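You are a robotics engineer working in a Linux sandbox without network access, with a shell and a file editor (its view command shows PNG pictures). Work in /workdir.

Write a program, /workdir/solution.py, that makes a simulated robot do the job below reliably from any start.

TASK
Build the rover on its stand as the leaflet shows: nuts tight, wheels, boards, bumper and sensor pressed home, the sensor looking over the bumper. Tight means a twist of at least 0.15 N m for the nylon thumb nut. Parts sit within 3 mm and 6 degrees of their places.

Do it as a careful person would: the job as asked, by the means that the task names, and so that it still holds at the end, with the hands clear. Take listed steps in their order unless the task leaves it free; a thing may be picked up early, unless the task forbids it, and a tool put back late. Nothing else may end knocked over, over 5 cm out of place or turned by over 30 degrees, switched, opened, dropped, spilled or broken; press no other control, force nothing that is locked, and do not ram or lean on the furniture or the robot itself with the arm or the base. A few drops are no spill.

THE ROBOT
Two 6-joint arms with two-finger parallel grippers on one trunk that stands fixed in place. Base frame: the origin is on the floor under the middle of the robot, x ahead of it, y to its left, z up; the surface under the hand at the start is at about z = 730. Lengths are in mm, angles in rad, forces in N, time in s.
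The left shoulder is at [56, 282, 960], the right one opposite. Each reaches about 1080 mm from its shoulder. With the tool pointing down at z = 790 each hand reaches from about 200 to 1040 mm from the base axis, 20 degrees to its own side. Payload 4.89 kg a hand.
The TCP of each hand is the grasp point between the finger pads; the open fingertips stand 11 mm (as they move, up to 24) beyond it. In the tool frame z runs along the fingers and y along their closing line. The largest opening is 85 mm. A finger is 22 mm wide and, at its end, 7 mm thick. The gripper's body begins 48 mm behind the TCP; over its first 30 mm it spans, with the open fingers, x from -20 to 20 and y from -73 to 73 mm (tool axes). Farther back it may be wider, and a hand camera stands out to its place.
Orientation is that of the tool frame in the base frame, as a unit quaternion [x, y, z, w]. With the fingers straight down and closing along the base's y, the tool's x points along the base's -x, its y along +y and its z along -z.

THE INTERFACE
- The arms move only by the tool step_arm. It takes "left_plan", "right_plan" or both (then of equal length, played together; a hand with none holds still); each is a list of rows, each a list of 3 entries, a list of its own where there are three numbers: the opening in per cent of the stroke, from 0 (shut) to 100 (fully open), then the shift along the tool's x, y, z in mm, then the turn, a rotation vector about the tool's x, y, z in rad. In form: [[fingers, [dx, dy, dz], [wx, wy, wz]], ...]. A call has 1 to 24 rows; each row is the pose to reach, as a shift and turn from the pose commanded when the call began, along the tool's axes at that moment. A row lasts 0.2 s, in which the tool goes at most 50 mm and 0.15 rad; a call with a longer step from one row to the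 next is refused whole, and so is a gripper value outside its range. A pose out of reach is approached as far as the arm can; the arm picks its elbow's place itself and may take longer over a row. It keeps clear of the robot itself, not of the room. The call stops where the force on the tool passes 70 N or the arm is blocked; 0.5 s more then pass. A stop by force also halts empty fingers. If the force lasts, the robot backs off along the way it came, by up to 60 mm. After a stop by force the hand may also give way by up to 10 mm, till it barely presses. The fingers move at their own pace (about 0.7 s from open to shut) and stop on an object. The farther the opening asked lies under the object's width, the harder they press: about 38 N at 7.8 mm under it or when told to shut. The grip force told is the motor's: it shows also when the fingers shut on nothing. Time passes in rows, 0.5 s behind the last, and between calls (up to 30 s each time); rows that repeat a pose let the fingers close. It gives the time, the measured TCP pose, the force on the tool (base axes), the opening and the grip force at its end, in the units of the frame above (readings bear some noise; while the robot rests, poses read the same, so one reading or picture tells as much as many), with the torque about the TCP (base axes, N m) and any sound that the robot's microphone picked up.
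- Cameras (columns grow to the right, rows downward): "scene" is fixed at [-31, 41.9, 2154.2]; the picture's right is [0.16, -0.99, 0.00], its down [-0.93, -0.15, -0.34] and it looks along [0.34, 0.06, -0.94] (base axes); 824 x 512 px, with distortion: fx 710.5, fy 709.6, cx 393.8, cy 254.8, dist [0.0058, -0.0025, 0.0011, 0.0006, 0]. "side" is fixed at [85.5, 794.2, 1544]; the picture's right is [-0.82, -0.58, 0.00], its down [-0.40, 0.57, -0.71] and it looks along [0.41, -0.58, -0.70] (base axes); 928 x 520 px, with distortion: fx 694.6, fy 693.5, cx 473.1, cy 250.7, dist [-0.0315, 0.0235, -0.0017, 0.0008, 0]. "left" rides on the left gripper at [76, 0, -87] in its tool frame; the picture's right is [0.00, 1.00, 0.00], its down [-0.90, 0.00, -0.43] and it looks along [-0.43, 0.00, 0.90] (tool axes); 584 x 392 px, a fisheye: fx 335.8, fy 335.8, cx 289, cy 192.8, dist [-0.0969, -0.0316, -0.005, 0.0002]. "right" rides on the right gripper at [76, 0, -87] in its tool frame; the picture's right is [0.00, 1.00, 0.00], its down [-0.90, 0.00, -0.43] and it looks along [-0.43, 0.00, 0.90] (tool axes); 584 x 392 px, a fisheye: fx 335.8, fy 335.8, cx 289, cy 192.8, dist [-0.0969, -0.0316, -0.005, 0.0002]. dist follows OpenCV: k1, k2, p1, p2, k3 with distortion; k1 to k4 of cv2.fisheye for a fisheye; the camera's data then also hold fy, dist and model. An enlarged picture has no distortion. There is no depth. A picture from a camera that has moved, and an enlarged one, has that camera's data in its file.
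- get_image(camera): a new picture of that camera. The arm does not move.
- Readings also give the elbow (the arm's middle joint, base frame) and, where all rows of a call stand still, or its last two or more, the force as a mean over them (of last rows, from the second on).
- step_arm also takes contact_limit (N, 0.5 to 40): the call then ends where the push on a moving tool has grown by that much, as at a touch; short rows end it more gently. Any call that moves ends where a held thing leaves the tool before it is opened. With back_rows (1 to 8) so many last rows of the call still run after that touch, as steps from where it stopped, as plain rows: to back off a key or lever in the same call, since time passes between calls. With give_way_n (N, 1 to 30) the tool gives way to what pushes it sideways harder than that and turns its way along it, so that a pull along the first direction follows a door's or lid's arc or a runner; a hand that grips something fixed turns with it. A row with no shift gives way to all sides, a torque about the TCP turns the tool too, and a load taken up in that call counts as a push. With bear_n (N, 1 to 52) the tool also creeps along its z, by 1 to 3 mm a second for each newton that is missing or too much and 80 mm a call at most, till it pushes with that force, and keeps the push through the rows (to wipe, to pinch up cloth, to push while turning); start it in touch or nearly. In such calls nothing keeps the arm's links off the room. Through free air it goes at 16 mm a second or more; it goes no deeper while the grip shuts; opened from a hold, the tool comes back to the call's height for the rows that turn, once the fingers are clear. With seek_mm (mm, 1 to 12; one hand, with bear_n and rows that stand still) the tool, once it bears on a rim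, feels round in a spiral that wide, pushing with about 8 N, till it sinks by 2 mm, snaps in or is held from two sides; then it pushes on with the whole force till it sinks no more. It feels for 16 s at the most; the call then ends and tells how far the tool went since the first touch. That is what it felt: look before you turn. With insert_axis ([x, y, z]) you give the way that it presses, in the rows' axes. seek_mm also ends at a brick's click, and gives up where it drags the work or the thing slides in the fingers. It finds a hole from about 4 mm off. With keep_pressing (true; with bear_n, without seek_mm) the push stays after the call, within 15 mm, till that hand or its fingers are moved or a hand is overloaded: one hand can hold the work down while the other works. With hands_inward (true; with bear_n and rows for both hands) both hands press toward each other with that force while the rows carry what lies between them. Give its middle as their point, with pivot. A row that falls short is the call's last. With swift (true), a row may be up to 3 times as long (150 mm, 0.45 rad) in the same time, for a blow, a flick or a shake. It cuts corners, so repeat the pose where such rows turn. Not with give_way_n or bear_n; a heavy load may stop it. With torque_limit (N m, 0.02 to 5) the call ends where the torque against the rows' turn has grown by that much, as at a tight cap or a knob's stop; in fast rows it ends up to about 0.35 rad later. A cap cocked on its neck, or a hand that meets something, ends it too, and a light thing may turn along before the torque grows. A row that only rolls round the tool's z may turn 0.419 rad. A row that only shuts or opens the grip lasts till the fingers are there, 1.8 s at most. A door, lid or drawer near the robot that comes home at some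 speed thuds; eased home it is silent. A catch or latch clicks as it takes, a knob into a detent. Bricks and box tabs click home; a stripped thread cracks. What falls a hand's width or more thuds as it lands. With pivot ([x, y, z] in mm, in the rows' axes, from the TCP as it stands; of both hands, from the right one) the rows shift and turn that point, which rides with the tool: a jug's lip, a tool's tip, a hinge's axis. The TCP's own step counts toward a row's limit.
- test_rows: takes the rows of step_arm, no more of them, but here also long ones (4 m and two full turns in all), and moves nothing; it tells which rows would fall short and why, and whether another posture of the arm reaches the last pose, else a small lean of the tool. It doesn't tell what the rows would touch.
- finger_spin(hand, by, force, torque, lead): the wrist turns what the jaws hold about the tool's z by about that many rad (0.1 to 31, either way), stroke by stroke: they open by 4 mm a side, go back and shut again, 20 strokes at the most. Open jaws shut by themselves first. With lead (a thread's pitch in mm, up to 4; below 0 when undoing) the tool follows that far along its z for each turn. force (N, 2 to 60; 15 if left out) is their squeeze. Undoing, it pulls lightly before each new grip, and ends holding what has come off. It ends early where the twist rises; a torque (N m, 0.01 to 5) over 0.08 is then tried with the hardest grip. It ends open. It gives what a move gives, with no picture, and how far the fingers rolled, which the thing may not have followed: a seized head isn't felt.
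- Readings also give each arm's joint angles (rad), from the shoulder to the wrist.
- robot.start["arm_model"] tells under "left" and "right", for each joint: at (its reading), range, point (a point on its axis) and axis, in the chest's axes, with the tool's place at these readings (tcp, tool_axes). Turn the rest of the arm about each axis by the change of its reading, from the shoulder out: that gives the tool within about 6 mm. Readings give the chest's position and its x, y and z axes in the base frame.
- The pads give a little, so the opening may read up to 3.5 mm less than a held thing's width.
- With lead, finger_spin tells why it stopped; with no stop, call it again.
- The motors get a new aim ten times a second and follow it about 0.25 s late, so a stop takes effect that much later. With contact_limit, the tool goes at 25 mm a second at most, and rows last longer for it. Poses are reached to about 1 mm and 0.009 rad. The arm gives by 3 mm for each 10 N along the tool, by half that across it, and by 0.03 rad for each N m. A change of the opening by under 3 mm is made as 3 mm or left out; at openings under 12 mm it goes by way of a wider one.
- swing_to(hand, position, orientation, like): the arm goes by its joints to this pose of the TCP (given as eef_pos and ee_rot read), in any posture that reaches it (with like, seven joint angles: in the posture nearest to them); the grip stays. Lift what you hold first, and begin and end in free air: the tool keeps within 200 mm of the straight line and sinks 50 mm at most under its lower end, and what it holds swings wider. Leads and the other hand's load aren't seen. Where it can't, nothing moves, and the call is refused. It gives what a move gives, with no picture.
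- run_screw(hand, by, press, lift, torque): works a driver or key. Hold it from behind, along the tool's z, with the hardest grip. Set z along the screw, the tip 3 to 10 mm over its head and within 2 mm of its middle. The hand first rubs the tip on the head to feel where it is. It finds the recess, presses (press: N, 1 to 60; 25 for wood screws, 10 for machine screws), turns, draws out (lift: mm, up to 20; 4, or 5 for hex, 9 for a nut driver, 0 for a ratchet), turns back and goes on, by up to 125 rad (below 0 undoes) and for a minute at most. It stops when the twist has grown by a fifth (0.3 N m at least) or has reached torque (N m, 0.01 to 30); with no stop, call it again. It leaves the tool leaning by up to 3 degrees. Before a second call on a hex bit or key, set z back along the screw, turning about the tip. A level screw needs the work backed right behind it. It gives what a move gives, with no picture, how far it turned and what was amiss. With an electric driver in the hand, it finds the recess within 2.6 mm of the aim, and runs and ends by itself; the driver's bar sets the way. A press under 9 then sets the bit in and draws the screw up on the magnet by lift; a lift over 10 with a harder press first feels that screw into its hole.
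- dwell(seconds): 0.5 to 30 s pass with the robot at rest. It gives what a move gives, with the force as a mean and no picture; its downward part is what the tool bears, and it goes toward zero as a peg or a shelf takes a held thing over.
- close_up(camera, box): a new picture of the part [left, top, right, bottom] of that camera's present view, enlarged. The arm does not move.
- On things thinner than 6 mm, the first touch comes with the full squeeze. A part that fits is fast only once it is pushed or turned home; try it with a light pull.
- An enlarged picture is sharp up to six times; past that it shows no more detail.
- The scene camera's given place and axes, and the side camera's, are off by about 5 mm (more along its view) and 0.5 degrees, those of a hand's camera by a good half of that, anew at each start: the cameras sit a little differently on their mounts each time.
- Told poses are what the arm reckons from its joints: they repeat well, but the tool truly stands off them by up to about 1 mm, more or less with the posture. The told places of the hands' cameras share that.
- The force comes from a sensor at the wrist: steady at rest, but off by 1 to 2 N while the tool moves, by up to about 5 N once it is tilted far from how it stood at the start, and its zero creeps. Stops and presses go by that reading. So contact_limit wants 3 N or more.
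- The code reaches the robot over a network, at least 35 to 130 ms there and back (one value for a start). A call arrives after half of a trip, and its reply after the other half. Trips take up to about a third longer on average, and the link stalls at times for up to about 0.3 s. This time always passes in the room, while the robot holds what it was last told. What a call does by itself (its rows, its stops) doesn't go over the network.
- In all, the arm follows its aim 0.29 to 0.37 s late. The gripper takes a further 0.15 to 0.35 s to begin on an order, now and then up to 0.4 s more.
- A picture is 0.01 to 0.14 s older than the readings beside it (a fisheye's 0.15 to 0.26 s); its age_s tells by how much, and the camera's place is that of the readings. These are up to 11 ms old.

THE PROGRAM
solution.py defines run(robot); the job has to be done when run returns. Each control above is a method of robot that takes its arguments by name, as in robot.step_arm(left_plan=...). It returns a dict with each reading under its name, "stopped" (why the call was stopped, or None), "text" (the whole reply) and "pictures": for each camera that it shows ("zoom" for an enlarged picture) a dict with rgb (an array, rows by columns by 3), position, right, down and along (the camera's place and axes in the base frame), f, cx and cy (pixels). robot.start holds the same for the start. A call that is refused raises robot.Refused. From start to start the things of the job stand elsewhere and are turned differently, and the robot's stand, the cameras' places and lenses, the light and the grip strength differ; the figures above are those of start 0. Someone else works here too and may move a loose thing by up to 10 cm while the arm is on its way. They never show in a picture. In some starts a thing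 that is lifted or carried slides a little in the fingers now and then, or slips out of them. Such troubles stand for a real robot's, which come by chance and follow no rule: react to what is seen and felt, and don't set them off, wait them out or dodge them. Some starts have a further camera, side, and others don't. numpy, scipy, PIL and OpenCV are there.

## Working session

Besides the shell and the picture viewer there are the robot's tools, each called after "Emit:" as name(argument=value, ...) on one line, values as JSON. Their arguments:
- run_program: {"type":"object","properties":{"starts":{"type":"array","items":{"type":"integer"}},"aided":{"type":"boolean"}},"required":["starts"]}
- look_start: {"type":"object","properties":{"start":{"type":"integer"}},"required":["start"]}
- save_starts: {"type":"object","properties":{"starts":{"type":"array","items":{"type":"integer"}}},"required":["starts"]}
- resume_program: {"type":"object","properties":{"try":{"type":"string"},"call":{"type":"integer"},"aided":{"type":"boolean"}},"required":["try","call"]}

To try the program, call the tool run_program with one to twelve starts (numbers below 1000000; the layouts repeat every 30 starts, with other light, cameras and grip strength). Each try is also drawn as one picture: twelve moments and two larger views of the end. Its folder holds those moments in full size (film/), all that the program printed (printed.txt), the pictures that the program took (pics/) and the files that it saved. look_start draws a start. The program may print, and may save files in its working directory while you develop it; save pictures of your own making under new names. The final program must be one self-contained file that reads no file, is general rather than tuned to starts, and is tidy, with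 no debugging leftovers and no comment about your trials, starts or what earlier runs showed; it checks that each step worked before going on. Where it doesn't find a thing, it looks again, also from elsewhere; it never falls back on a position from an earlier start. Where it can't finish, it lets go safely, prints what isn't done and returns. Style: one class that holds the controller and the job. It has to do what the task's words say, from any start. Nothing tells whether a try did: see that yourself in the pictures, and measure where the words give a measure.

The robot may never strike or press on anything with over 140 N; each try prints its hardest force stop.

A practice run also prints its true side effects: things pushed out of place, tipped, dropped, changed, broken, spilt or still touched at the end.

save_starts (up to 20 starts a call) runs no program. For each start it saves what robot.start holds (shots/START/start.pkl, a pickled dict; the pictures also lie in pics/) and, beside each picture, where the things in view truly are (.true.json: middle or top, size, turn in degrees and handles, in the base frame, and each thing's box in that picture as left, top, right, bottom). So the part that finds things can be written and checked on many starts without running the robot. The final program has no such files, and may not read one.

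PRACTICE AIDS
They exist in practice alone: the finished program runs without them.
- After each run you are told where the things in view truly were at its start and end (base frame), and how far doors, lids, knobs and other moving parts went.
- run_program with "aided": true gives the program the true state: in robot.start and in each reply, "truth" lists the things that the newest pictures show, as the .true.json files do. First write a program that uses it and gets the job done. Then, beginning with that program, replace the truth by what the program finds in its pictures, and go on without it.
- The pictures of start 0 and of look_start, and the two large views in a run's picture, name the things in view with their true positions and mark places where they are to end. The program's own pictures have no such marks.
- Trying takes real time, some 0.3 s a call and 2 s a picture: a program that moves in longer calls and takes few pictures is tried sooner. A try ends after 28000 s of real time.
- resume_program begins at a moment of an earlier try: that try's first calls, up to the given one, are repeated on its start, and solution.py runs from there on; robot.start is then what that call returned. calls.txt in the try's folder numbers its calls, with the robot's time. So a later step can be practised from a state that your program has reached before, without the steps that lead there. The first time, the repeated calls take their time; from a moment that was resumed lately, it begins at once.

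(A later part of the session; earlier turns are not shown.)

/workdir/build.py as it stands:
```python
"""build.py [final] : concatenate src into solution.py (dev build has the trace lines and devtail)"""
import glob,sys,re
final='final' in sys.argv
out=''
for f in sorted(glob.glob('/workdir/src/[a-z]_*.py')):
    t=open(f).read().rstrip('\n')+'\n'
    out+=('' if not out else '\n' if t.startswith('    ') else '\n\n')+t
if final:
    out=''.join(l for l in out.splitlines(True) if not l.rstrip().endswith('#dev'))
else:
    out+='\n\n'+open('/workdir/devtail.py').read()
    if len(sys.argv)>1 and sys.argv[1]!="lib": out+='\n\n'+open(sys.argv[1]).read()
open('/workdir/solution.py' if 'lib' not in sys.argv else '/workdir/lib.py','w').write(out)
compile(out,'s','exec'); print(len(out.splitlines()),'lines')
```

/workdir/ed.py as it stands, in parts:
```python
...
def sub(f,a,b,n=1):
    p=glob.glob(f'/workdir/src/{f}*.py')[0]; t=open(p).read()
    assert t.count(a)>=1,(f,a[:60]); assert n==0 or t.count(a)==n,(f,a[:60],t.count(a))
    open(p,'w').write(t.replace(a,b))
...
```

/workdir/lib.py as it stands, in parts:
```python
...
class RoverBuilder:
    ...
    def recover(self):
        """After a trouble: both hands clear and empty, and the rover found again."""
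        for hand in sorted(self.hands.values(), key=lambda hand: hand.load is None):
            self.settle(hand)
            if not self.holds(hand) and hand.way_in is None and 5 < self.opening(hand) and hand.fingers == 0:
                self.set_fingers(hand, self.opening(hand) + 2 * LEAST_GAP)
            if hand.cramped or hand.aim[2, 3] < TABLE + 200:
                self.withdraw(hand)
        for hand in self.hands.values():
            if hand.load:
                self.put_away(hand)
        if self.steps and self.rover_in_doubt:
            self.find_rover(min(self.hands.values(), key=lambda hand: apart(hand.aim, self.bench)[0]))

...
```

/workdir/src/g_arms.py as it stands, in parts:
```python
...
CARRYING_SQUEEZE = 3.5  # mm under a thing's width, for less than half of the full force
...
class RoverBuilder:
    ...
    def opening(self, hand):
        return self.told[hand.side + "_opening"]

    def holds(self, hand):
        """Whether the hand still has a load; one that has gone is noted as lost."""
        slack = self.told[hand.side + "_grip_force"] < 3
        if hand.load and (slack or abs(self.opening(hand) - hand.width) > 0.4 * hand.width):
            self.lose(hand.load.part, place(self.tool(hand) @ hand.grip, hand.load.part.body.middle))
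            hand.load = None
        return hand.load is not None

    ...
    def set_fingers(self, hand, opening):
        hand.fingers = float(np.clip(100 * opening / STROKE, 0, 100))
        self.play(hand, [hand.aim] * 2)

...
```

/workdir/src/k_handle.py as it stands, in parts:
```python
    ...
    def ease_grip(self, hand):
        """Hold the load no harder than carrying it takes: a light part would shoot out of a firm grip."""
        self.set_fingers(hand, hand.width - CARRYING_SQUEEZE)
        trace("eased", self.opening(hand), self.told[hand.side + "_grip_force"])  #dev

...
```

Emit:
resume_program(try="037_start72", call=78)

```text
start 72: the program ran to its end; ended at 385 s after 108 calls; force stops 0; side effects: none; picture: runs/041_start72/film.png
truly, at the start (base frame, mm): battery pack middle [532.0, -249.0, 751.0], turned 2.0 degrees; gear motor middle [593.0, 312.0, 753.0], turned 67.0 degrees; gear motor middle [776.0, 309.0, 753.0], turned 79.0 degrees; gear motor middle [692.0, 283.0, 757.0], turned -178.0 degrees; gear motor middle [498.0, 197.0, 757.0], turned -8.0 degrees; top deck middle [708.0, 90.0, 749.0], turned -92.0 degrees; head servo middle [510.0, -15.0, 758.0], turned 42.0 degrees; rover wheel middle [574.0, -340.0, 751.0], turned -90.0 degrees; rover wheel middle [532.0, -445.0, 751.0], turned -122.0 degrees; rover wheel middle [748.0, -359.0, 751.0], turned 107.0 degrees; rover wheel middle [836.0, -408.0, 747.0], turned -1.0 degrees; nylon thumb nut middle [833.0, 212.0, 741.0], turned 91.0 degrees; nylon thumb nut middle [636.0, -15.0, 748.0], turned 5.0 degrees; drive controller middle [654.0, -421.0, 748.0], turned -124.0 degrees; motor driver board middle [738.0, -433.0, 752.0], turned -54.0 degrees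; remote receiver middle [629.0, -237.0, 750.0], turned 131.0 degrees
truly, at the end (base frame, mm): battery pack middle [537.0, -278.0, 751.0], turned -148.0 degrees; gear motor middle [593.0, 312.0, 753.0], turned 67.0 degrees; gear motor middle [776.0, 309.0, 753.0], turned 79.0 degrees; gear motor middle [692.0, 283.0, 757.0], turned -178.0 degrees; gear motor middle [498.0, 197.0, 757.0], turned -8.0 degrees; top deck middle [668.0, 97.0, 749.0], turned 118.0 degrees; head servo middle [557.0, 77.0, 758.0], turned -108.0 degrees; rover wheel middle [564.0, -351.0, 751.0], turned -90.0 degrees; rover wheel middle [532.0, -445.0, 751.0], turned -122.0 degrees; rover wheel middle [748.0, -359.0, 751.0], turned 107.0 degrees; rover wheel middle [836.0, -408.0, 747.0], turned -1.0 degrees; nylon thumb nut middle [833.0, 212.0, 741.0], turned 91.0 degrees; nylon thumb nut middle [636.0, -15.0, 748.0], turned 5.0 degrees; drive controller middle [654.0, -421.0, 748.0], turned -124.0 degrees; motor driver board middle [738.0, -433.0, 752.0], turned -54.0 degrees; remote receiver middle [604.0, -286.0, 750.0], turned 131.0 degrees
servo at [509.56 -15.41 759.61] [-0.01  0.01  1.  ] 12.0 [0. 0. 5.]
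lifted 12.0 12.0 12.7
Trouble('the nut has been moved')
wheel at [ 572.75 -341.4   751.22] [ 0. -0.  1.] 54.8 [0.  0.  2.6]
lifted 55.9 55.9 12.2
receiver at [ 628.19 -238.22  750.27] [0. 0. 1.] 24.0 [0.  0.  2.9]
lifted 23.9 23.9 12.0
battery at [ 531.17 -250.23  751.17] [0. 0. 1.] 38.0 [0.  0.  2.2]
lifted 38.0 38.0 12.3
deck at [708.08  88.96 749.02] [-0. -0.  1.] 17.400000000000002 [40.  -0.   1.5]
lifted 17.2 17.2 11.3
```

```bash
cd /workdir && grep -v '^  *$' runs/041_start72/trace.txt | grep -n -i -A3 -B3 'nut' | cut -c1-200 | head -30; python3 - <<'E'
from ed import *
sub('k', '''        self.set_fingers(hand, hand.width - CARRYING_SQUEEZE)
''', '''        if hand.width > 2 * CARRYING_SQUEEZE:
            self.set_fingers(hand, hand.width - CARRYING_SQUEEZE)
''')
sub('l', '''            if not self.holds(hand) and hand.way_in is None and 5 < self.opening(hand) and hand.fingers == 0:
''', '''            if not self.holds(hand) and hand.way_in is None and self.opening(hand) > 5 and self.squeezes(hand):
''')
sub('g', '''    def holds(self, hand):
        """Whether the hand still has a load; one that has gone is noted as lost."""
        slack = self.told[hand.side + "_grip_force"] < 3
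        if hand.load and (slack or abs(self.opening(hand) - hand.width) > 0.4 * hand.width):
''', '''    def squeezes(self, hand):
        return self.told[hand.side + "_grip_force"] > 3

    def holds(self, hand):
        """Whether the hand still has a load; one that has gone is noted as lost."""
        if hand.load and (not self.squeezes(hand) or abs(self.opening(hand) - hand.width) > 0.4 * hand.width):
''')
E
cat src/h_look.py src/i_scan.py | grep -v '#dev'
```

```text
4-[94 196] gripped 12.00 12.00 35.50 [-0.3, 0.1, 1.5]
5-[95 198] eased 12.00 12.10
6-[100 208] load 0.90 0 2 [ 0.96 -0.12  0.1   0.01 -0.01  0.01]
7:[108 222] gone nut 0.19
8-[112 230] PLAN wheel right cost 0.07 w 54.80 room 4.00 at [ 573. -341.  751.] z [ 0. -0. -1.] tip [0.  0.  2.6] shift 4.00 [ 564. -352.  741.] [-0. -0. -1.]
9-[116 241] hover wheel 0.77 0.82 [ 0.39  0.32 -0.    0.    0.    0.  ]
10-[118 246] gripped 55.90 54.80 35.40 [0.2, -0.2, 0.4]
    # ------------------------------------------------------------ looking

    def look(self, hand, point, half):
        """An enlarged picture from the hand's camera, `half` mm to each side of a point."""
        tool = self.tool(hand)
        local = place(inverse(tool @ hand.eye @ hand.mount), point)
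        left, right = (lens_pixel(hand.lens, (local + EX * side * half) / local[2]) for side in (-1, 1))
        rows, columns = hand.lens["rgb"].shape[:2]
        row = int(np.clip((left[1] + right[1]) / 2, 8, rows - 8))
        box = [int(np.clip(left[0], 0, columns - 40)), row - 8, int(np.clip(right[0], 40, columns)), row + 8]
        picture = self.ask("close_up", camera=hand.side, box=box)["pictures"]["zoom"]
        view = Record(rgb=picture["rgb"], f=picture["f"], centre=np.array([picture["cx"], picture["cy"]]), tool=tool,
                      pose=tool @ hand.eye @ inverse(tool) @ shifted(camera_pose(picture), hand.offset),
                      smooth=cv2.GaussianBlur(picture["rgb"], (0, 0), 0.8).astype(np.float32),
                      own=[(gripper(round(self.opening(h))), self.tool(h)) for h in self.hands.values()],
                      gain=hand.gain)
        view.shades = shade_of(view)
        return view

    def go_to_see(self, hand, point, toward, distance, yaws=range(0, 360, 30)):
        """Bring the camera to look at a point from this direction, or from as near to it as there is room."""
        clear_of_fingers = turn(EY, -12) @ EZ
        home = unit((SHOULDER * [1, SIDES[hand.side], 1] - point) * [1, 1, 0])
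        for farther, upright, homeward in ((0, 0, 0), (50, 0, 0), (0, 1, 0), (80, 1, 0), (200, 4, 0),
                                           (50, 2, 1), (50, 2, 2), (100, 2, -1)):
            way = unit(unit(toward) + upright * EZ + homeward * home)
            axes = [aligning(axes @ clear_of_fingers, -way) @ axes for axes in (turn(EZ, a) @ DOWN for a in yaws)]
            tools = np.array([frame(point + (distance + farther) * way - a @ hand.mount[:3, 3], a) for a in axes])
            costs = strain(hand.side, self.relief(), tools, np.full(len(tools), STROKE))[0]
            costs += [apart(tool, hand.aim)[1] / 200 + apart(tool, frame(axes=DOWN))[1] / 200 for tool in tools]
            for i in np.argsort(costs)[:min(4, np.isfinite(costs).sum())]:
                if self.lift_needed(hand, tools[i:i + 1]) < -10:
                    hand.fingers = hand.fingers if hand.load else 100.0
                    self.travel(hand, tools[i])
                    return self.settle(hand)
        raise Trouble(f"the {hand.side} camera can't be brought over {np.round(point)}")

    def find_mat(self, hand, y):
        """A first guess at the chassis's pose, from the green mat seen from high up; None if it doesn't show whole."""
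        self.move(hand, frame((600, y, TABLE + LOOK_HEIGHT + 20), DOWN))
        self.settle(hand)
        view = self.look(hand, place(self.tool(hand) @ hand.mount, (0, -120, 400)), 430)
        mask = cv2.morphologyEx(mat_pixels(view).astype(np.uint8), cv2.MORPH_OPEN, np.ones((5, 5)))
        _, labels, stats, _ = cv2.connectedComponentsWithStats(mask)
        areas = stats[1:, cv2.CC_STAT_AREA]
        pixels = np.argwhere(np.isin(labels, 1 + np.flatnonzero(areas > 0.2 * areas.max(initial=0))))[:, ::-1]
        if len(pixels) < 1000:
            return None
        points = on_level(view, pixels, TABLE + MAT_THICKNESS)[:, :2]
        _, size, degrees = cv2.minAreaRect(points.astype(np.float32))
        axes = turn(EZ, (degrees + 90 * (size[0] > size[1]) + 90) % 180 + 90)
        low, high = np.percentile(points @ axes[:2, :2], (1, 99), axis=0)
        if np.any(np.abs((high - low) / 0.98 - (MAT_HIGH - MAT_LOW)) > 45):
            return None
        return frame(axes @ np.r_[(low + high) / 2 - MAT_MIDDLE, TABLE + MAT_THICKNESS + STAND_HEIGHT], axes)

    def adjust_camera(self, hand, views, pose, reaches, spread=FREE, height=None):
        """Correct the camera's mounting, and the views, so that all show the chassis at one pose; gives that pose."""
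        sightings = [fit(CHASSIS.body, pose, [view], reaches, spread=spread) for view in views]
        shares = np.array([edge_share(CHASSIS.body, seen, [view]) for seen, view in zip(sightings, views)])
        if shares.max() < 0.4:
            raise Trouble("the chassis doesn't show where the mat has it")
        eye, pose = hand_eye([view.tool for view in views], sightings, (shares / shares.max()) ** 4, height)
        hand.eye = eye @ hand.eye
        for view in views:
            view.pose = view.tool @ eye @ inverse(view.tool) @ view.pose
        return pose

    def calibrate(self, hand):
        """Learn how the hand's camera sits, from views of the chassis and a touch on it; gives the chassis's pose."""
        side, body, views = SIDES[hand.side], CHASSIS.body, []
        for (x, y), distance, yaw in (((-0.2, 0.1), 340, 0), ((-0.1, -0.45), 270, 60), ((-0.3, 0.3), 260, 130),
                                      ((-0.55, 0), 270, 0), ((0, 0.6), 270, -60), ((0.25, 0.1), 280, -130)):
            self.go_to_see(hand, self.bench[:3, 3], (x, side * y, 1), distance, side * (yaw + np.array([0, -20, 20])))
            views.append(self.look(hand, self.bench[:3, 3], 145))
        mat = np.vstack([view.smooth[mat_pixels(view)][::9] for view in views])
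        hand.gain = (PAINTS["mat"][:3] / np.median(mat, 0)).astype(np.float32)
        starts = [fit(body, self.bench @ frame((x, y, 0)), views[:1], (5, 3, 2, 1), spread=LEVEL)
                  for x, y in itertools.product(range(-18, 19, 6), repeat=2)]
        pose = max(starts, key=lambda start: edge_share(body, start, views[:1]))
        for reaches in ((5, 4, 3, 2, 1.5, 1), (4, 3, 2, 1.5, 1), (2, 1.5, 1, 0.7)):
            pose = self.adjust_camera(hand, views, pose, reaches, LEVEL)
        pose = self.adjust_camera(hand, views, pose, (1.5, 1, 0.7, 0.5))

        tips = frame(pose[:3, 3] + EZ * fingertip(0), pose[:3, :3] @ turn(EZ, 180) @ DOWN)
        hand.fingers = 0.0
        self.travel(hand, shifted(tips, 50 * EZ))
        self.move(hand, shifted(tips, 5 * EZ))
        if not self.glide(hand, shifted(tips, -6 * EZ), 1.5, contact_limit=4):
            raise Trouble("the fingers didn't meet the chassis")
        self.settle(hand)
        height = self.tool(hand)[2, 3] - fingertip(0) + TOUCH_DENT
        self.move(hand, shifted(tips, 50 * EZ))
        return self.adjust_camera(hand, views, pose, (0.7, 0.5), height=height)

    def sweep(self, hand, shift=(0, 0), toward=(-0.2, 0, 1)):
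        """Pictures that cover the half of the mat on this hand's side, and the table around it."""
        views = []
        for y in (75, 230, 380):
            middle = place(self.bench, (MAT_MIDDLE[0] + shift[0], -SIDES[hand.side] * (y + shift[1]), -STAND_HEIGHT))
            self.go_to_see(hand, middle, toward, 440, [0])
            views += [self.look(hand, middle + x * EX, 170) for x in (-100, 100)]
        return views

    def locate(self):
        """Find the mat, and by it the chassis."""
        left, right = self.hands["left"], self.hands["right"]
        for hand in (left, right):
            self.move(hand, shifted(hand.aim, EZ * (TABLE + LOOK_HEIGHT - hand.aim[2, 3])))
        self.park(right)
        for y in (20, -60, 100):
            self.bench = self.find_mat(left, y + 20 * (self.troubles % 4))
            if self.bench is not None:
                self.chassis = thing_at(CHASSIS, self.bench)
                self.chassis.fitted, self.things = True, [self.chassis]
                return
        raise Trouble("the mat wasn't found")

    def survey(self):
        """Find the chassis, calibrate both cameras on it, and find the loose parts."""
        left, right = self.hands["left"], self.hands["right"]
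        self.locate()
        self.bench = self.chassis.pose = self.calibrate(left)
        views = self.sweep(left)
        disagreement = self.bench[:3, 3] - self.calibrate(right)[:3, 3]
        right.offset, right.aim = right.offset + disagreement, shifted(right.aim, disagreement)
        self.scan(views + self.sweep(right))
        self.steps = leaflet_steps(self.chassis)

    def take_stock(self):
        """Look again, from elsewhere, if any part is missing, so that no hand runs into one unseen."""
        for hand in reversed(self.hands.values()):
            if any(self.missing(part) for part in LOOSE):
                self.scan(self.sweep(hand, (30, 30), (-0.45, 0.2 * SIDES[hand.side], 1)))

    def landmark(self):
        """The largest part of the rover that shows from above."""
        return [thing for thing in self.things if thing.fitted and thing.part in (CHASSIS, DECK)][-1]

    def sight_rover(self, views, host=None, more=()):
        """Find the rover anew from close by, and on it the part that is to take the next one."""
        def best_from(starts, spread=ON_STAND):
            poses = [fit(body, start, views, (4, 2.5, 1.5, 1, 0.7, 0.5), others, spread) for start in starts]
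            return max(((edge_share(body, pose, views, others), pose) for pose in poses), key=lambda pair: pair[0])

        mark = self.landmark()
        body, others = mark.part.body, self.bodies(but=mark) + list(more)
        share, pose = best_from([mark.pose])
        if share < 0.75 or np.any(apart(mark.pose, pose) > np.array([1.5, 1])):
            steps = [np.eye(4)] + [step for s in (1, -1) for step in
                                   (frame(5 * s * EX), frame(5 * s * EY), frame(axes=turn(EZ, 3 * s)))]
            share, pose = best_from([pose @ step for step in steps])
            tilted = best_from([pose], ROUGHLY)
            if tilted[0] > share + 0.07:
                share, pose = tilted
        self.rover_in_doubt = share < 0.8 * SEEN
        if self.rover_in_doubt:
            raise Trouble("the rover isn't where it was")
        self.shift_rover(pose)
        if host is not None and host is not mark:
            others = self.bodies(but=host) + list(more)
            pose = fit(host.part.body, host.pose, views, (1, 0.7, 0.5, 0.4), others, ON_ROVER)
            host.pose = pose

    def sight_stand(self, views):
        """The pose of the stand by itself, and how well the pictures bear it out."""
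        level = frame((*self.chassis.pose[:2, 3], self.bench[2, 3]), levelled(CHASSIS, self.chassis.pose)[0][:3, :3])
        others = [(BARE_CHASSIS, self.chassis.pose)] + self.bodies(but=self.chassis)
        poses = [fit(STAND, level @ frame((x, y, 0)), views, (4, 2.5, 1.5, 1, 0.7, 0.5), others, RESTING)
                 for x, y in ((0, 0), (6, 0), (-6, 0), (0, 6), (0, -6))]
        return max(((pose, edge_share(STAND, pose, views, others)) for pose in poses), key=lambda pair: pair[1])

    def shift_rover(self, pose):
        """Note that the landmark stands at this pose, and all that is fitted with it."""
        change = pose @ inverse(self.landmark().pose)
        for thing in self.things:
            if thing.fitted:
                thing.pose = change @ thing.pose

    def find_rover(self, hand):
        """Seek the rover from high up, in case it has been pushed."""
        mark = self.landmark()
        part, middle = mark.part, middle_of(mark)
        self.go_to_see(hand, middle, (-0.2, 0, 1), 400)
        view = self.look(hand, middle, 240)
        attitudes = np.array([turn(EZ, yaw) @ mark.pose[:3, :3] for yaw in range(-32, 33, 4)])
        poses = [mark.pose] + [pose for x, y in itertools.product(range(-90, 91, 45), repeat=2) for pose in
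                               search(part, view, np.r_[middle[:2] + (x, y), lowest(part, mark.pose)], attitudes, 1)]
        poses = [fit(part.body, pose, [view], (5, 4, 3, 2, 1.5, 1), spread=RESTING) for pose in poses]
        self.shift_rover(max(poses, key=lambda pose: edge_share(part.body, pose, [view], within=1)))
        self.go_to_see(hand, middle_of(mark), (-0.2, 0, 1), 280)
        self.sight_rover([self.look(hand, middle_of(mark), 135)])
    # ------------------------------------------------------------ keeping track of the loose parts

    def ground(self, points):
        """The height of the mat or the table under these points."""
        local = place(inverse(self.bench), points)[..., :2]
        on_mat = np.all((local > MAT_LOW) & (local < MAT_HIGH), -1)
        return self.bench[2, 3] - STAND_HEIGHT - MAT_THICKNESS * ~on_mat

    def sunk(self, thing):
        """How deep a thing's pose reaches into the mat or the table."""
        corners = place(thing.pose, thing.part.body.hull)
        return np.max(self.ground(corners) - corners[:, 2])

    def bodies(self, but=None):
        """All that is known to stand on the table, as solids with their poses."""
        return [(LEAFLET, self.bench)] + [(t.part.body, t.pose) for t in self.things if t is not but]

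    def relief(self, but=None):
        """Maps of the heights of all that stands on the table, widened by various margins."""
        bodies = self.bodies(but)
        key = b"".join(pose.tobytes() for _, pose in bodies)
        if key not in self.maps:
            heights = np.full(MAP_SIZE, self.bench[2, 3] - STAND_HEIGHT - MAT_THICKNESS, np.float32)
            for body, pose in bodies + [(MAT, self.bench)]:
                raise_map(heights, body, pose)
            self.maps = dict(list(self.maps.items())[-1:])
            self.maps[key] = {by: widened(heights, by) for by in (0, 1, 2, 4, 8, 60)}
        return self.maps[key]

    def slopes_at(self, part, spot):
        """The directions in which a part at this spot may lean down from an edge of the mat."""
        local = place(inverse(self.bench), spot)
        return [sign * self.bench[:3, axis] for axis in (0, 1) for sign, edge in ((-1, MAT_LOW), (1, MAT_HIGH))
                if -9 < sign * (local[axis] - edge[axis]) < part.body.radius + 9]

    def attitudes(self, part, spot, any_way):
        """The ways a part may lie at a spot."""
        yaws = [turn(EZ, a) for a in np.arange(0, 360, 7.5)]
        slopes = self.slopes_at(part, spot)
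        if part.round:
            ups = list(sphere(200)) if slopes or any_way else [yaw[:, 0] for yaw in yaws]
            return np.array([aligning(EZ, up) for up in [EZ, -EZ] + ups])
        if any_way:
            return np.array([yaw @ aligning(up, EZ) for up in sphere(70) for yaw in yaws[::2]])
        return np.array([yaw @ rest for rest in part.rests for yaw in yaws]
                        + [turn(turn(EZ, askew) @ np.cross(EZ, slope), lean) @ yaw for slope in slopes
                           for askew in (0, -25, 25, -50, 50) for lean in (14, 28, 42, 56) for yaw in yaws])

    def refit(self, thing, views, reaches=(2.5, 1.5, 1, 0.7)):
        """Fit a loose thing to the pictures, resting flat if it seems to; gives how well it matches."""
        part, others = thing.part, self.bodies(but=thing)
        pose = fit(part.body, thing.pose, views, reaches, others, LYING)
        options = [(match(part, pose, views, others), pose)]
        flat, lean = levelled(part, pose)
        if lean < 25 and lowest(part, flat) < self.bench[2, 3] - STAND_HEIGHT + 9:
            middle = place(flat, part.body.middle)
            sight = middle - views[0].pose[:3, 3]
            flat = shifted(flat, sight / sight[2] * (self.ground(middle) - lowest(part, flat)))
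            flat = fit(part.body, flat, views, (1.5, 1, 0.7), others, RESTING)
            likelier = 0.03 if self.slopes_at(part, middle) else 0.1
            options.append((match(part, flat, views, others) * (1 + likelier + 0.03 * (flat[2, 2] > 0.9)), flat))
        thing.match, thing.pose = max(options, key=lambda option: option[0])
        return thing.match

    def behind(self, view, pixel):
        """The point of a known thing, or else of the mat or the table, that lies behind a pixel."""
        eye, mat = view.pose[:3, 3], self.bench[2, 3] - STAND_HEIGHT
        spot = on_level(view, pixel, self.ground(on_level(view, pixel, mat + 10)))
        reaches = [cast(thing.part.body, place(inverse(thing.pose), eye), place(inverse(thing.pose), [spot]))[0][0]
                   for thing in self.things]
        return eye + min(1, *reaches) * (spot - eye)

    def bar(self, part):
        """How well a part has to match to count as seen; less once it has long been sought in vain."""
        return SEEN * (0.72 if part.name in self.faint else 1)

    def sightings(self, part, view, any_way):
        """All parts of a kind that one picture shows where nothing is known to be.

        If `any_way`, they may lie on the rover or the deck too and, once long sought in vain, on any other part.
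        """
        rows, columns = np.indices(view.shades.shape)
        mat, margin = self.bench[2, 3] - STAND_HEIGHT, 350 if any_way else 130
        local = place(inverse(self.bench), on_level(view, np.dstack([columns, rows])[::4, ::4], mat))[..., :2]
        near = np.all((local > MAT_LOW - margin) & (local < MAT_HIGH + [TABLE_RIM, margin]), -1)
        bearers, others = [], [(LEAFLET, self.bench)] + view.own
        for thing in self.things:
            may_bear = any_way and (thing.fitted or thing.part is DECK or part.name in self.faint)
            (bearers if may_bear else others).append((thing.part.body, thing.pose))
        allowed = cv2.resize(near.astype(np.uint8), view.shades.shape[::-1]) > 0
        allowed &= ~covered(view, others) & ~covered(view, bearers, part.body.prisms[0][0])
        found = []
        for pixel in seeds(part, view, allowed, view.f / (view.pose[2, 3] - mat)):
            spot = self.behind(view, pixel)
            levels = spot[2] + np.array([0, -12, 12] if spot[2] > mat + 1 else [0])
            tries = [thing_at(part, pose) for level in levels for pose in
                     search(part, view, on_level(view, pixel, level), self.attitudes(part, spot, any_way))]
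            tries = [t for t in tries if in_view(view, place(t.pose, part.body.hull), 0).mean() > 0.85]
            if tries:
                best = max(tries, key=lambda thing: self.refit(thing, [view]))
                doubts = sum(sought is part and np.linalg.norm(point - middle_of(best)) < 15
                             for sought, point in self.false_leads)
                printed = plane_gaps(LEAFLET, place(inverse(self.bench), [middle_of(best)])).min() < 4
                if best.match > self.bar(part) + 0.1 * doubts and not printed:
                    found.append(best)
        return found

    def missing(self, part):
        held = sum(hand.load is not None and hand.load.part is part for hand in self.hands.values())
        return part.count - held - sum(thing.part is part for thing in self.things)

    def scan(self, views):
        """Search the pictures for the parts whose places are not known."""
        for part in LOOSE:
            if self.missing(part):
                found = [thing for view in views for thing in self.sightings(part, view, part.name in self.tumbled)]
                for thing in sorted(found, key=lambda thing: -thing.match):
                    if self.missing(part) and not any(overlap(thing, other) for other in self.things):
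                        self.things.append(thing)

    def forget(self, thing):
        self.things = [other for other in self.things if other is not thing]

    def dismiss(self, thing):
        """Note that what looked like a part here is something else, or is gone."""
        self.forget(thing)
        self.lost.append((thing.part, middle_of(thing)))
        self.false_leads.append(self.lost[-1])

    def knows(self, thing):
        return any(other is thing for other in self.things)

    def review(self, views):
        """Check the loose things that these pictures should show, and seek those that aren't where they were."""
        for thing in [thing for thing in self.things if not thing.fitted]:
            points, others = place(thing.pose, thing.part.body.hull), self.bodies(but=thing)
            showing = [view for view in views if in_view(view, points).all()
                       and hidden(view, points, others + view.own).mean() < 0.3]
            if showing:
                check = thing_at(thing.part, thing.pose)
                self.forget(thing)
                if (self.refit(check, showing[:1]) > 0.8 * self.bar(thing.part)
                        or thing.match > 0.55 and edge_share(thing.part.body, check.pose, showing[:1], others) > 0.65):
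                    if apart(check.pose, thing.pose)[0] > 3:
                        thing.pose, thing.views = check.pose, []
                    self.things.append(thing)
                else:
                    if thing.views:
                        self.lost.append((thing.part, middle_of(thing)))
                    else:
                        self.dismiss(thing)
        self.scan(views)

    def nearer_hand(self, point):
        return self.hands["left" if point[1] > self.bench[1, 3] else "right"]

    def inspect(self, thing, hand):
        """Look closely at a loose thing and at what lies around it; from two sides unless its pose is plain."""
        part, middle = thing.part, middle_of(thing)
        if thing.misses > 2:
            self.dismiss(thing)
            raise Trouble(f"what looks like the {part.name} can't be taken, and has to be found afresh")
        self.go_to_see(hand, middle, (-0.25, 0, 1), 290)
        view = self.look(hand, middle, 150)
        self.review([view])
        if not self.knows(thing):
            raise Trouble(f"the {part.name} has been moved")
        thing.views, middle = [], middle_of(thing)
        if (part in (NUT, SERVO, DRIVER) or part.name in self.tumbled or self.slopes_at(part, middle)
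                or levelled(part, thing.pose)[1] > 2 or self.refit(thing, [view]) < 0.6):
            across = thing.pose[:3, 1] if part is SERVO and abs(thing.pose[2, 1]) < 0.7 else EY
            for side in (1, -1):
                self.go_to_see(hand, middle, EZ - 0.1 * EX + 0.45 * side * unit(across * [1, 1, 0]), 210)
                thing.views.append(self.look(hand, middle, part.body.radius + 22))
            self.reconsider(thing)

    def reconsider(self, thing):
        """Fit a thing to its close views afresh, in each attitude that one of them suggests."""
        def evidence(guess):
            length = edge_lengths(part.body, guess.pose, views, self.bodies())[1]
            return (guess.match - 0.3 - 0.03 * max(0, self.sunk(guess) - 2)) * length

        part, views, middle = thing.part, thing.views, middle_of(thing)
        self.forget(thing)
        level = lowest(part, thing.pose) if lowest(part, thing.pose) > self.ground(middle) + 8 else self.ground(middle)
        attitudes = self.attitudes(part, middle, part.name in self.tumbled)
        pivot = frame(part.body.middle)
        poses = [thing.pose] + [thing.pose @ pivot @ frame(axes=turn(axis, 180)) @ inverse(pivot) for axis in (EX, EZ)]
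        for view in views:
            poses += search(part, view, on_level(view, project(view, middle), level), attitudes, 3)
        tries = [thing_at(part, pose) for pose in poses]
        likeliest = max(self.refit(guess, views, (4, 3, 2, 1.5, 1, 0.7, 0.5)) for guess in tries)
        best = max(tries, key=evidence)
        if likeliest < self.bar(part) and edge_share(part.body, best.pose, views, self.bodies()) < 0.65:
            self.dismiss(thing)
            raise Trouble(f"what looked like the {part.name} is something else")
        thing.pose, thing.match = shifted(best.pose, EZ * np.clip(self.sunk(best), 0, 1.5)), best.match
        self.things.append(thing)

    def track_down(self):
        """Look for a part that has gone astray: around where it was last, from several sides, then on that side."""
        part, point = self.lost.pop()
        hand, self.last_trace = self.nearer_hand(point), point
        point = np.r_[point[:2], self.ground(point) + 10]
        for x, y, distance in ((-0.2, 0, 330), (-0.1, 0.5, 330), (-0.1, -0.5, 330), (-0.5, 0, 400)):
            if self.missing(part):
                self.go_to_see(hand, point, (x, y, 1), distance)
                self.review([self.look(hand, point, 0.48 * distance)])
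        if self.missing(part):
            self.review(self.sweep(hand))

    def seek(self, part):
        """The loose parts of a kind; while none is known, go over the table again, each time from elsewhere."""
        for shift, toward in (((0, -40), (-0.2, 0, 1)), ((40, 60), (-0.4, 0.3, 1)), ((-20, -90), (0, -0.3, 1)),
                              ((20, 170), (-0.3, 0, 1))):
            for hand in sorted(self.hands.values(), key=lambda hand: -hand.aim[0, 3]):
                if not self.loose(part):
                    self.review(self.sweep(hand, shift, toward))
            if not self.loose(part):
                (self.faint if part.name in self.tumbled else self.tumbled).add(part.name)
        return self.loose(part)

    def loose(self, part):
        return [thing for thing in self.things if thing.part is part and not thing.fitted]
```

```bash
cd /workdir && ls runs/037_start72 | head -20; grep -n -i 'nut' runs/037_start72/trace.txt | cut -c1-190 | head -24; cat src/j_plan.py | grep -v '#dev'
```

```text
calls.txt
ck
film
film.png
pics
printed.txt
solution.py
trace.txt
views
12:[78 162] stock [] [('cha', 0.0), ('mot', 0.6), ('nut', 0.53)]
28:[107 241] gone nut 0.03
44:[137 302] found nut 0.50 [508.   220.48 752.97] up [ 0.01 -1.   -0.  ]
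61:[170 376] gone nut 0.28
62:[170 376] found nut 0.45 [511.53 189.59 752.96] up [ 0.15 -0.99  0.  ]
69:[193 422] gone nut 0.35
70:[193 422] found nut 0.54 [516.36 168.5  752.95] up [0.99 0.13 0.  ]
107:[278 580] reconsider nut [0.81 0.4  0.79 0.8  0.35 0.8  0.3 ] [115.  33. 111. 113.  11. 113.  -1.] [ 0.77  0.2   0.    0.    0.   -6.8 ] tilt 0.00
108:[278 580] PLAN nut left cost 0.00 w 22.60 room 4.00 at [635. -16. 748.] z [-0.  0. -1.] tip [0.  0.  2.5] shift 4.00 [588. 212. 741.] [-0.  0. -1.]
109:[281 587] hover nut 0.68 0.53 [-0.08 -0.1  -0.    0.    0.    0.  ]
208:[481 1013] reconsider nut [0.66 0.35 0.67 0.66 0.3  0.66 0.32] [80. 17. 81. 80. -1. 79.  4.] [   0.32    0.85    0.71   -0.83    1.19 -177.09] tilt 0.94
209:[481 1013] PLAN nut left cost 0.00 w 22.60 room 4.00 at [584. 213. 749.] z [-0.01  0.01 -1.  ] tip [0.  0.  2.5] spot 4.00 [ 619. -117.  801.] [-0.01  0.   -1.  ]
210:[484 1020] hover nut 0.64 0.78 [ 0.   -0.33 -0.71 -0.76 -0.56  0.  ]
224:[508 1068] nut [0.59 0.61 0.65 0.76 0.75] [3.94 4.04 4.19 4.36 4.39]
226:[521 1099] nut [0.82 0.81 0.81 0.81 0.81] [3.89 3.95 3.97 3.98 4.  ]
228:[534 1130] nut [0.66 0.67 0.67 0.67 0.67] [3.2  3.35 3.46 3.47 3.57]
230:[547 1161] nut [0.44 0.48 0.48 0.47 0.45] [2.3  2.68 2.95 3.07 3.56]
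232:[560 1191] nut [0.43 0.46 0.47 0.46 0.16] [1.54 1.88 2.01 2.35 6.48]
234:[573 1222] nut [0.45 0.46 0.46 0.36 0.28] [0.77 1.01 1.16 2.19 9.77]
236:[586 1269] nut [0.48 0.48 0.47 0.24 0.24] [-0.12 -0.02  0.4   3.64  9.66]
256:[610 1311] nut [0.48 0.46 0.42 0.22 0.28] [-0.4  -0.22  0.51  4.38  9.86]
258:[615 1324] gone nut 0.30
259:[615 1324] TROUBLE the nut has been moved 
262:[641 1354] found nut 0.56 [835.66 209.19 741.93] up [ 1.   -0.08 -0.  ]
    # ------------------------------------------------------------ choosing a hand and a grasp

    def misgivings(self, side, tools):
        """What speaks against tool poses: that they lie on the other arm's side, or are like one that has failed."""
        across = np.maximum(0, SIDES[side] * (self.bench[1, 3] - tools[:, 1, 3]))
        costs = across / 500 + np.maximum(0, across - 300) / 50
        for failed in [tool for tried, tool in self.failures if tried == side]:
            costs += 1.5 * ((np.linalg.norm(tools[:, :3, 3] - failed[:3, 3], axis=1) < 25)
                            & (np.sum(tools[:, :3, :3] * failed[:3, :3], (1, 2)) > 1 + 2 * np.cos(np.radians(20))))
        return costs

    def holding(self, side, thing, poses, push=-EZ, lean=90.0, among=slice(None)):
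        """For each grasp, the least awkward of these poses to hold a thing at, its cost and the fingers' room."""
        options, poses = grasps(thing.part), np.array(poses)
        tools = (poses[:, None] @ options.tools[among]).reshape(-1, 4, 4)
        leans = np.degrees(np.arccos(np.clip(tools[:, :3, 2] @ push, -1, 1)))
        costs, rooms, fair = np.full(len(tools), np.inf), np.zeros(len(tools)), leans < lean
        widths = np.tile(options.widths[among], len(poses))
        costs[fair], rooms[fair] = strain(side, self.relief(but=thing), tools[fair], widths[fair])
        costs += (leans / 50) ** 2 + self.misgivings(side, tools)
        costs, rooms = costs.reshape(len(poses), -1), rooms.reshape(len(poses), -1)
        best = costs.argmin(0), np.arange(costs.shape[1])
        return Record(costs=costs[best], poses=poses[best[0]], rooms=rooms[best])

    def fittings(self, thing, spots):
        """For each hand and each of these places, how the thing can be held there."""
        def ends(spot):
            return shifted(goal_of(spot), -spot.early * push_of(spot)) @ thing.part.turns

        return [(side, spot, self.holding(side, thing, ends(spot), push_of(spot), spot.lean))
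                for side in SIDES for spot in spots if SIDES[side] * push_of(spot)[1] < 0.5]

    def transfer(self, side, thing, taking, leaving, spot=None, among=None):
        """The best way to take a thing from where it is to where it is wanted, in one hold."""
        options = grasps(thing.part)
        among = np.arange(len(options.costs)) if among is None else among
        costs = options.costs[among] + taking.costs[among] + leaving.costs
        i = costs.argmin()
        return Record(cost=costs[i], hand=self.hands[side], thing=thing, spot=spot, grasp=options.tools[among[i]],
                      width=options.widths[among[i]], start=taking.poses[among[i]], end=leaving.poses[i],
                      room=taking.rooms[among[i]], end_room=leaving.rooms[i], then=None)

    def carrying(self, side, thing, taking, ends, among):
        """The best way to take a thing, by one of these grasps, to one of these poses on the mat."""
        return self.transfer(side, thing, taking, self.holding(side, thing, ends, among=among), among=among)

    def free_spots(self, thing):
        """A few clear places on the mat, away from the rover, to put a thing down."""
        cells = np.stack(np.meshgrid(*(np.arange(0, n, 4) for n in MAP_SIZE), [0], indexing="ij"), -1)[:, :, 0]
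        mat = self.bench[2, 3] - STAND_HEIGHT
        points = cells + np.r_[MAP_CORNER, mat]
        x, y, _ = np.moveaxis(place(inverse(self.bench), points), 2, 0)
        clear = (np.abs(self.relief(but=thing)[2][::4, ::4] - mat) < 0.5) & ((np.abs(y) > 128) | (x > 125))
        room = 4 * cv2.distanceTransform(clear.astype(np.uint8), cv2.DIST_L2, 5)
        merit = np.where(room > 0.8 * thing.part.body.radius + 6,
                         np.minimum(room, 75) - np.abs(y) / 25 - np.maximum(0, -x) / 8, -np.inf)
        spots = []
        for side in (1, -1, 1, -1):
            on_side = np.where(side * y > 0, merit, -np.inf)
            if np.isfinite(on_side.max()):
                spots.append(points[np.unravel_index(on_side.argmax(), merit.shape)])
                merit[np.linalg.norm(points - spots[-1], axis=2) < 90] = -np.inf
        return spots

    def resting_poses(self, thing, rests):
        """Poses on free spots of the mat, in these attitudes turned every way."""
        part = thing.part
        ends = [frame(axes=turn(EZ, yaw) @ rest) for rest in rests for yaw in range(0, 360, 30)]
        return np.array([shifted(end, spot - np.r_[place(end, part.body.middle)[:2], lowest(part, end)])
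                         for spot in self.free_spots(thing) for end in ends]).reshape(-1, 4, 4)

    def laying(self, thing, attitudes):
        """The best way to put a thing on a free spot in one of these attitudes."""
        plans, ends = [Record(cost=np.inf)], self.resting_poses(thing, attitudes)
        for side in SIDES:
            taking = self.holding(side, thing, thing.pose @ thing.part.turns)
            among = shortlist(thing.part, taking.costs)
            if len(among) and len(ends):
                plans.append(self.carrying(side, thing, taking, ends, among))
        return min(plans, key=lambda plan: plan.cost)

    def righting(self, thing):
        """The way to let go of a thing on a free spot as nearly upright as one hold can bring it."""
        for tilt in (0, 30, 45, 60, 75, 90, 120, 150, 180):
            plan = self.laying(thing, [turn(axis, tilt) for axis in (EX, -EX, EY, -EY)[:1 if thing.part.round else 4]])
            if np.isfinite(plan.cost):
                break
        return plan

    def ready_poses(self, thing, fittings):
        """A few poses on free spots of the mat from which a thing can go straight into its place."""
        wanted = [EZ] if thing.part is WHEEL else [goal_of(spot)[2, :3] for _, spot, _ in fittings]
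        return [end for end in self.resting_poses(thing, thing.part.rests)
                if min(angle(up, end[2, :3]) for up in wanted) < 10][:24:3]

    def shifting(self, thing, takings, fittings):
        """The best way to put a thing down elsewhere on the mat, with an eye to the holds that have to follow."""
        part, costs = thing.part, grasps(thing.part).costs
        ready, firsts, seconds = self.ready_poses(thing, fittings), {}, []
        for side in SIDES if ready else ():
            firsts[side] = shortlist(part, takings[side].costs)
            direct = [fitting.costs for other, _, fitting in fittings if other == side] + [costs + np.inf]
            for onward in (np.min(direct, 0), self.holding(side, thing, ready).costs + 6):
                among = shortlist(part, onward)
                seconds.append((side, among, (costs + onward)[among]))
        best = Record(cost=np.inf)
        for end in self.resting_poses(thing, part.rests):
            plan = min((self.carrying(side, thing, takings[side], [end], among)
                        for side, among in firsts.items() if len(among)), key=lambda plan: plan.cost, default=best)
            if plan.cost < best.cost:
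                later = np.inf
                for side, among, onward in seconds:
                    if onward.min(initial=np.inf) < min(later, best.cost - plan.cost):
                        later = min(later, np.min(onward + self.holding(side, thing, [end], among=among).costs))
                plan.cost += later
                best = min(best, plan, key=lambda plan: plan.cost)
        return best

    def handing(self, thing, takings, fittings):
        """The best way to turn a thing over: one hand passes it, in the air, to the other, which lays it ready."""
        part, options, ready, pairs = thing.part, grasps(thing.part), self.ready_poses(thing, fittings), []
        for taker in self.hands.values() if ready else ():
            taking, leaving = takings[self.other(taker).side], self.holding(taker.side, thing, ready)
            pairs += [(options.costs[i] + taking.costs[i] + options.costs[j] + leaving.costs[j], i, j, taker, leaving)
                      for i in shortlist(part, taking.costs) for j in shortlist(part, leaving.costs)]
        for cost, i, j, taker, leaving in sorted(pairs, key=lambda pair: pair[0])[:4000]:
            giver = self.other(taker)
            for same in part.turns[::6 if part.round else 1]:
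                first, second = (options.tools[i], options.widths[i]), (same @ options.tools[j], options.widths[j])
                if not can_share(first, second):
                    continue
                between = meeting({giver.side: first[0], taker.side: second[0]})
                if between is not None:
                    then = Record(hand=taker, thing=thing, spot=None, grasp=second[0], width=second[1], start=between,
                                  end=leaving.poses[j] @ inverse(same), end_room=leaving.rooms[j])
                    return Record(cost=cost + HANDING_OVER, hand=giver, thing=thing, grasp=first[0], width=first[1],
                                  start=takings[giver.side].poses[i], room=takings[giver.side].rooms[i], then=then)
        return Record(cost=np.inf)

    def pinching(self, thing):
        """The best way to get any hold at all of a thing that is hemmed in."""
        tools, widths, costs = map(np.array, zip(*pinches(thing)))
        plans = []
        for side, hand in self.hands.items():
            awkwardness, rooms = strain(side, self.relief(but=thing), tools, widths)
            total = costs + awkwardness + self.misgivings(side, tools)
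            i = total.argmin()
            plans.append(Record(cost=total[i], hand=hand, thing=thing, grasp=inverse(thing.pose) @ tools[i],
                                width=widths[i], start=thing.pose, room=rooms[i]))
        return min(plans, key=lambda plan: plan.cost)

    def plan(self, things, spots):
        """The best next move toward filling one of these places with one of these things."""
        plans, known = [], []
        for thing in things:
            fittings = self.fittings(thing, spots)
            takings = {side: self.holding(side, thing, thing.pose @ thing.part.turns) for side in SIDES}
            plans += [self.transfer(side, thing, takings[side], fitting, spot) for side, spot, fitting in fittings]
            known.append((thing, takings, fittings))
        if min(plan.cost for plan in plans) > 5.5:
            plans += [self.shifting(*entry) for entry in known]
        if min(plan.cost for plan in plans) > HANDING_OVER + 1:
            plans += [self.handing(*entry) for entry in known]
        if min(plan.cost for plan in plans) == np.inf:
            plans += [self.righting(thing) for thing in things]
        return min(plans, key=lambda plan: plan.cost)
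```

```bash
cd /workdir && rm -rf src_042 && cp -r src src_042 && python3 build.py final && awk 'length>120' solution.py | head; python3 unused.py; grep -n -i -E 'trace\(|checkpoint|#dev|pickle|open\(|traceback|truth' solution.py; python3 -c "import ast;ast.parse(open('solution.py').read())"; sed -n 1,60p solution.py; grep -n '^class \|^def run' solution.py
```

```text
2469 lines
unused def __init__
"""Builds the rover kit on its stand, step by step as the leaflet shows.

Every part is described as a solid of a few prisms. The hand cameras are calibrated on the chassis; the parts are
then found by their colours and edges, and their solids are fitted to close views: on the mat, in the fingers and on
the rover. A planner chooses the hand and the grasp, and lays a part down anew or passes it to the other hand where
one hold won't do. Parts go in by touch, push fits are pressed till they snap, and the nuts are turned till the wrist
reads their twist. A part that has slipped or been moved is sought and taken up again.

Lengths are in mm, forces in N and twists in N m. Poses are 4 x 4 matrices in the base frame.
"""
import contextlib
import functools
import itertools
import math
from types import SimpleNamespace as Record

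import cv2
import numpy as np
from numpy.linalg import inv as inverse
from scipy.ndimage import binary_fill_holes
from scipy.optimize import least_squares
from scipy.spatial import ConvexHull, cKDTree
from scipy.spatial.transform import Rotation

# ---------------------------------------------------------------- frames

EX, EY, EZ = np.eye(3)


def unit(v):
    return np.asarray(v, float) / np.linalg.norm(v)


def turn(axis, degrees):
    """Rotation matrix about an axis."""
    return Rotation.from_rotvec(unit(axis) * np.radians(degrees)).as_matrix()


def frame(origin=(0, 0, 0), axes=None):
    pose = np.eye(4)
    pose[:3, 3] = origin
    if axes is not None:
        pose[:3, :3] = axes
    return pose


def place(pose, points):
    """Points of a frame, given in its parent."""
    return np.asarray(points, float) @ pose[:3, :3].T + pose[:3, 3]


def shifted(pose, by):
    return frame(pose[:3, 3] + by, pose[:3, :3])


def nudged(pose, step):
    """The pose shifted by step[:3] and turned about its origin by step[3:]."""
    return frame(pose[:3, 3] + step[:3], Rotation.from_rotvec(step[3:]).as_matrix() @ pose[:3, :3])


1047:class Trouble(Exception):
1051:class GivingUp(Exception):
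1098:class RoverBuilder:
2468:def run(robot):
```

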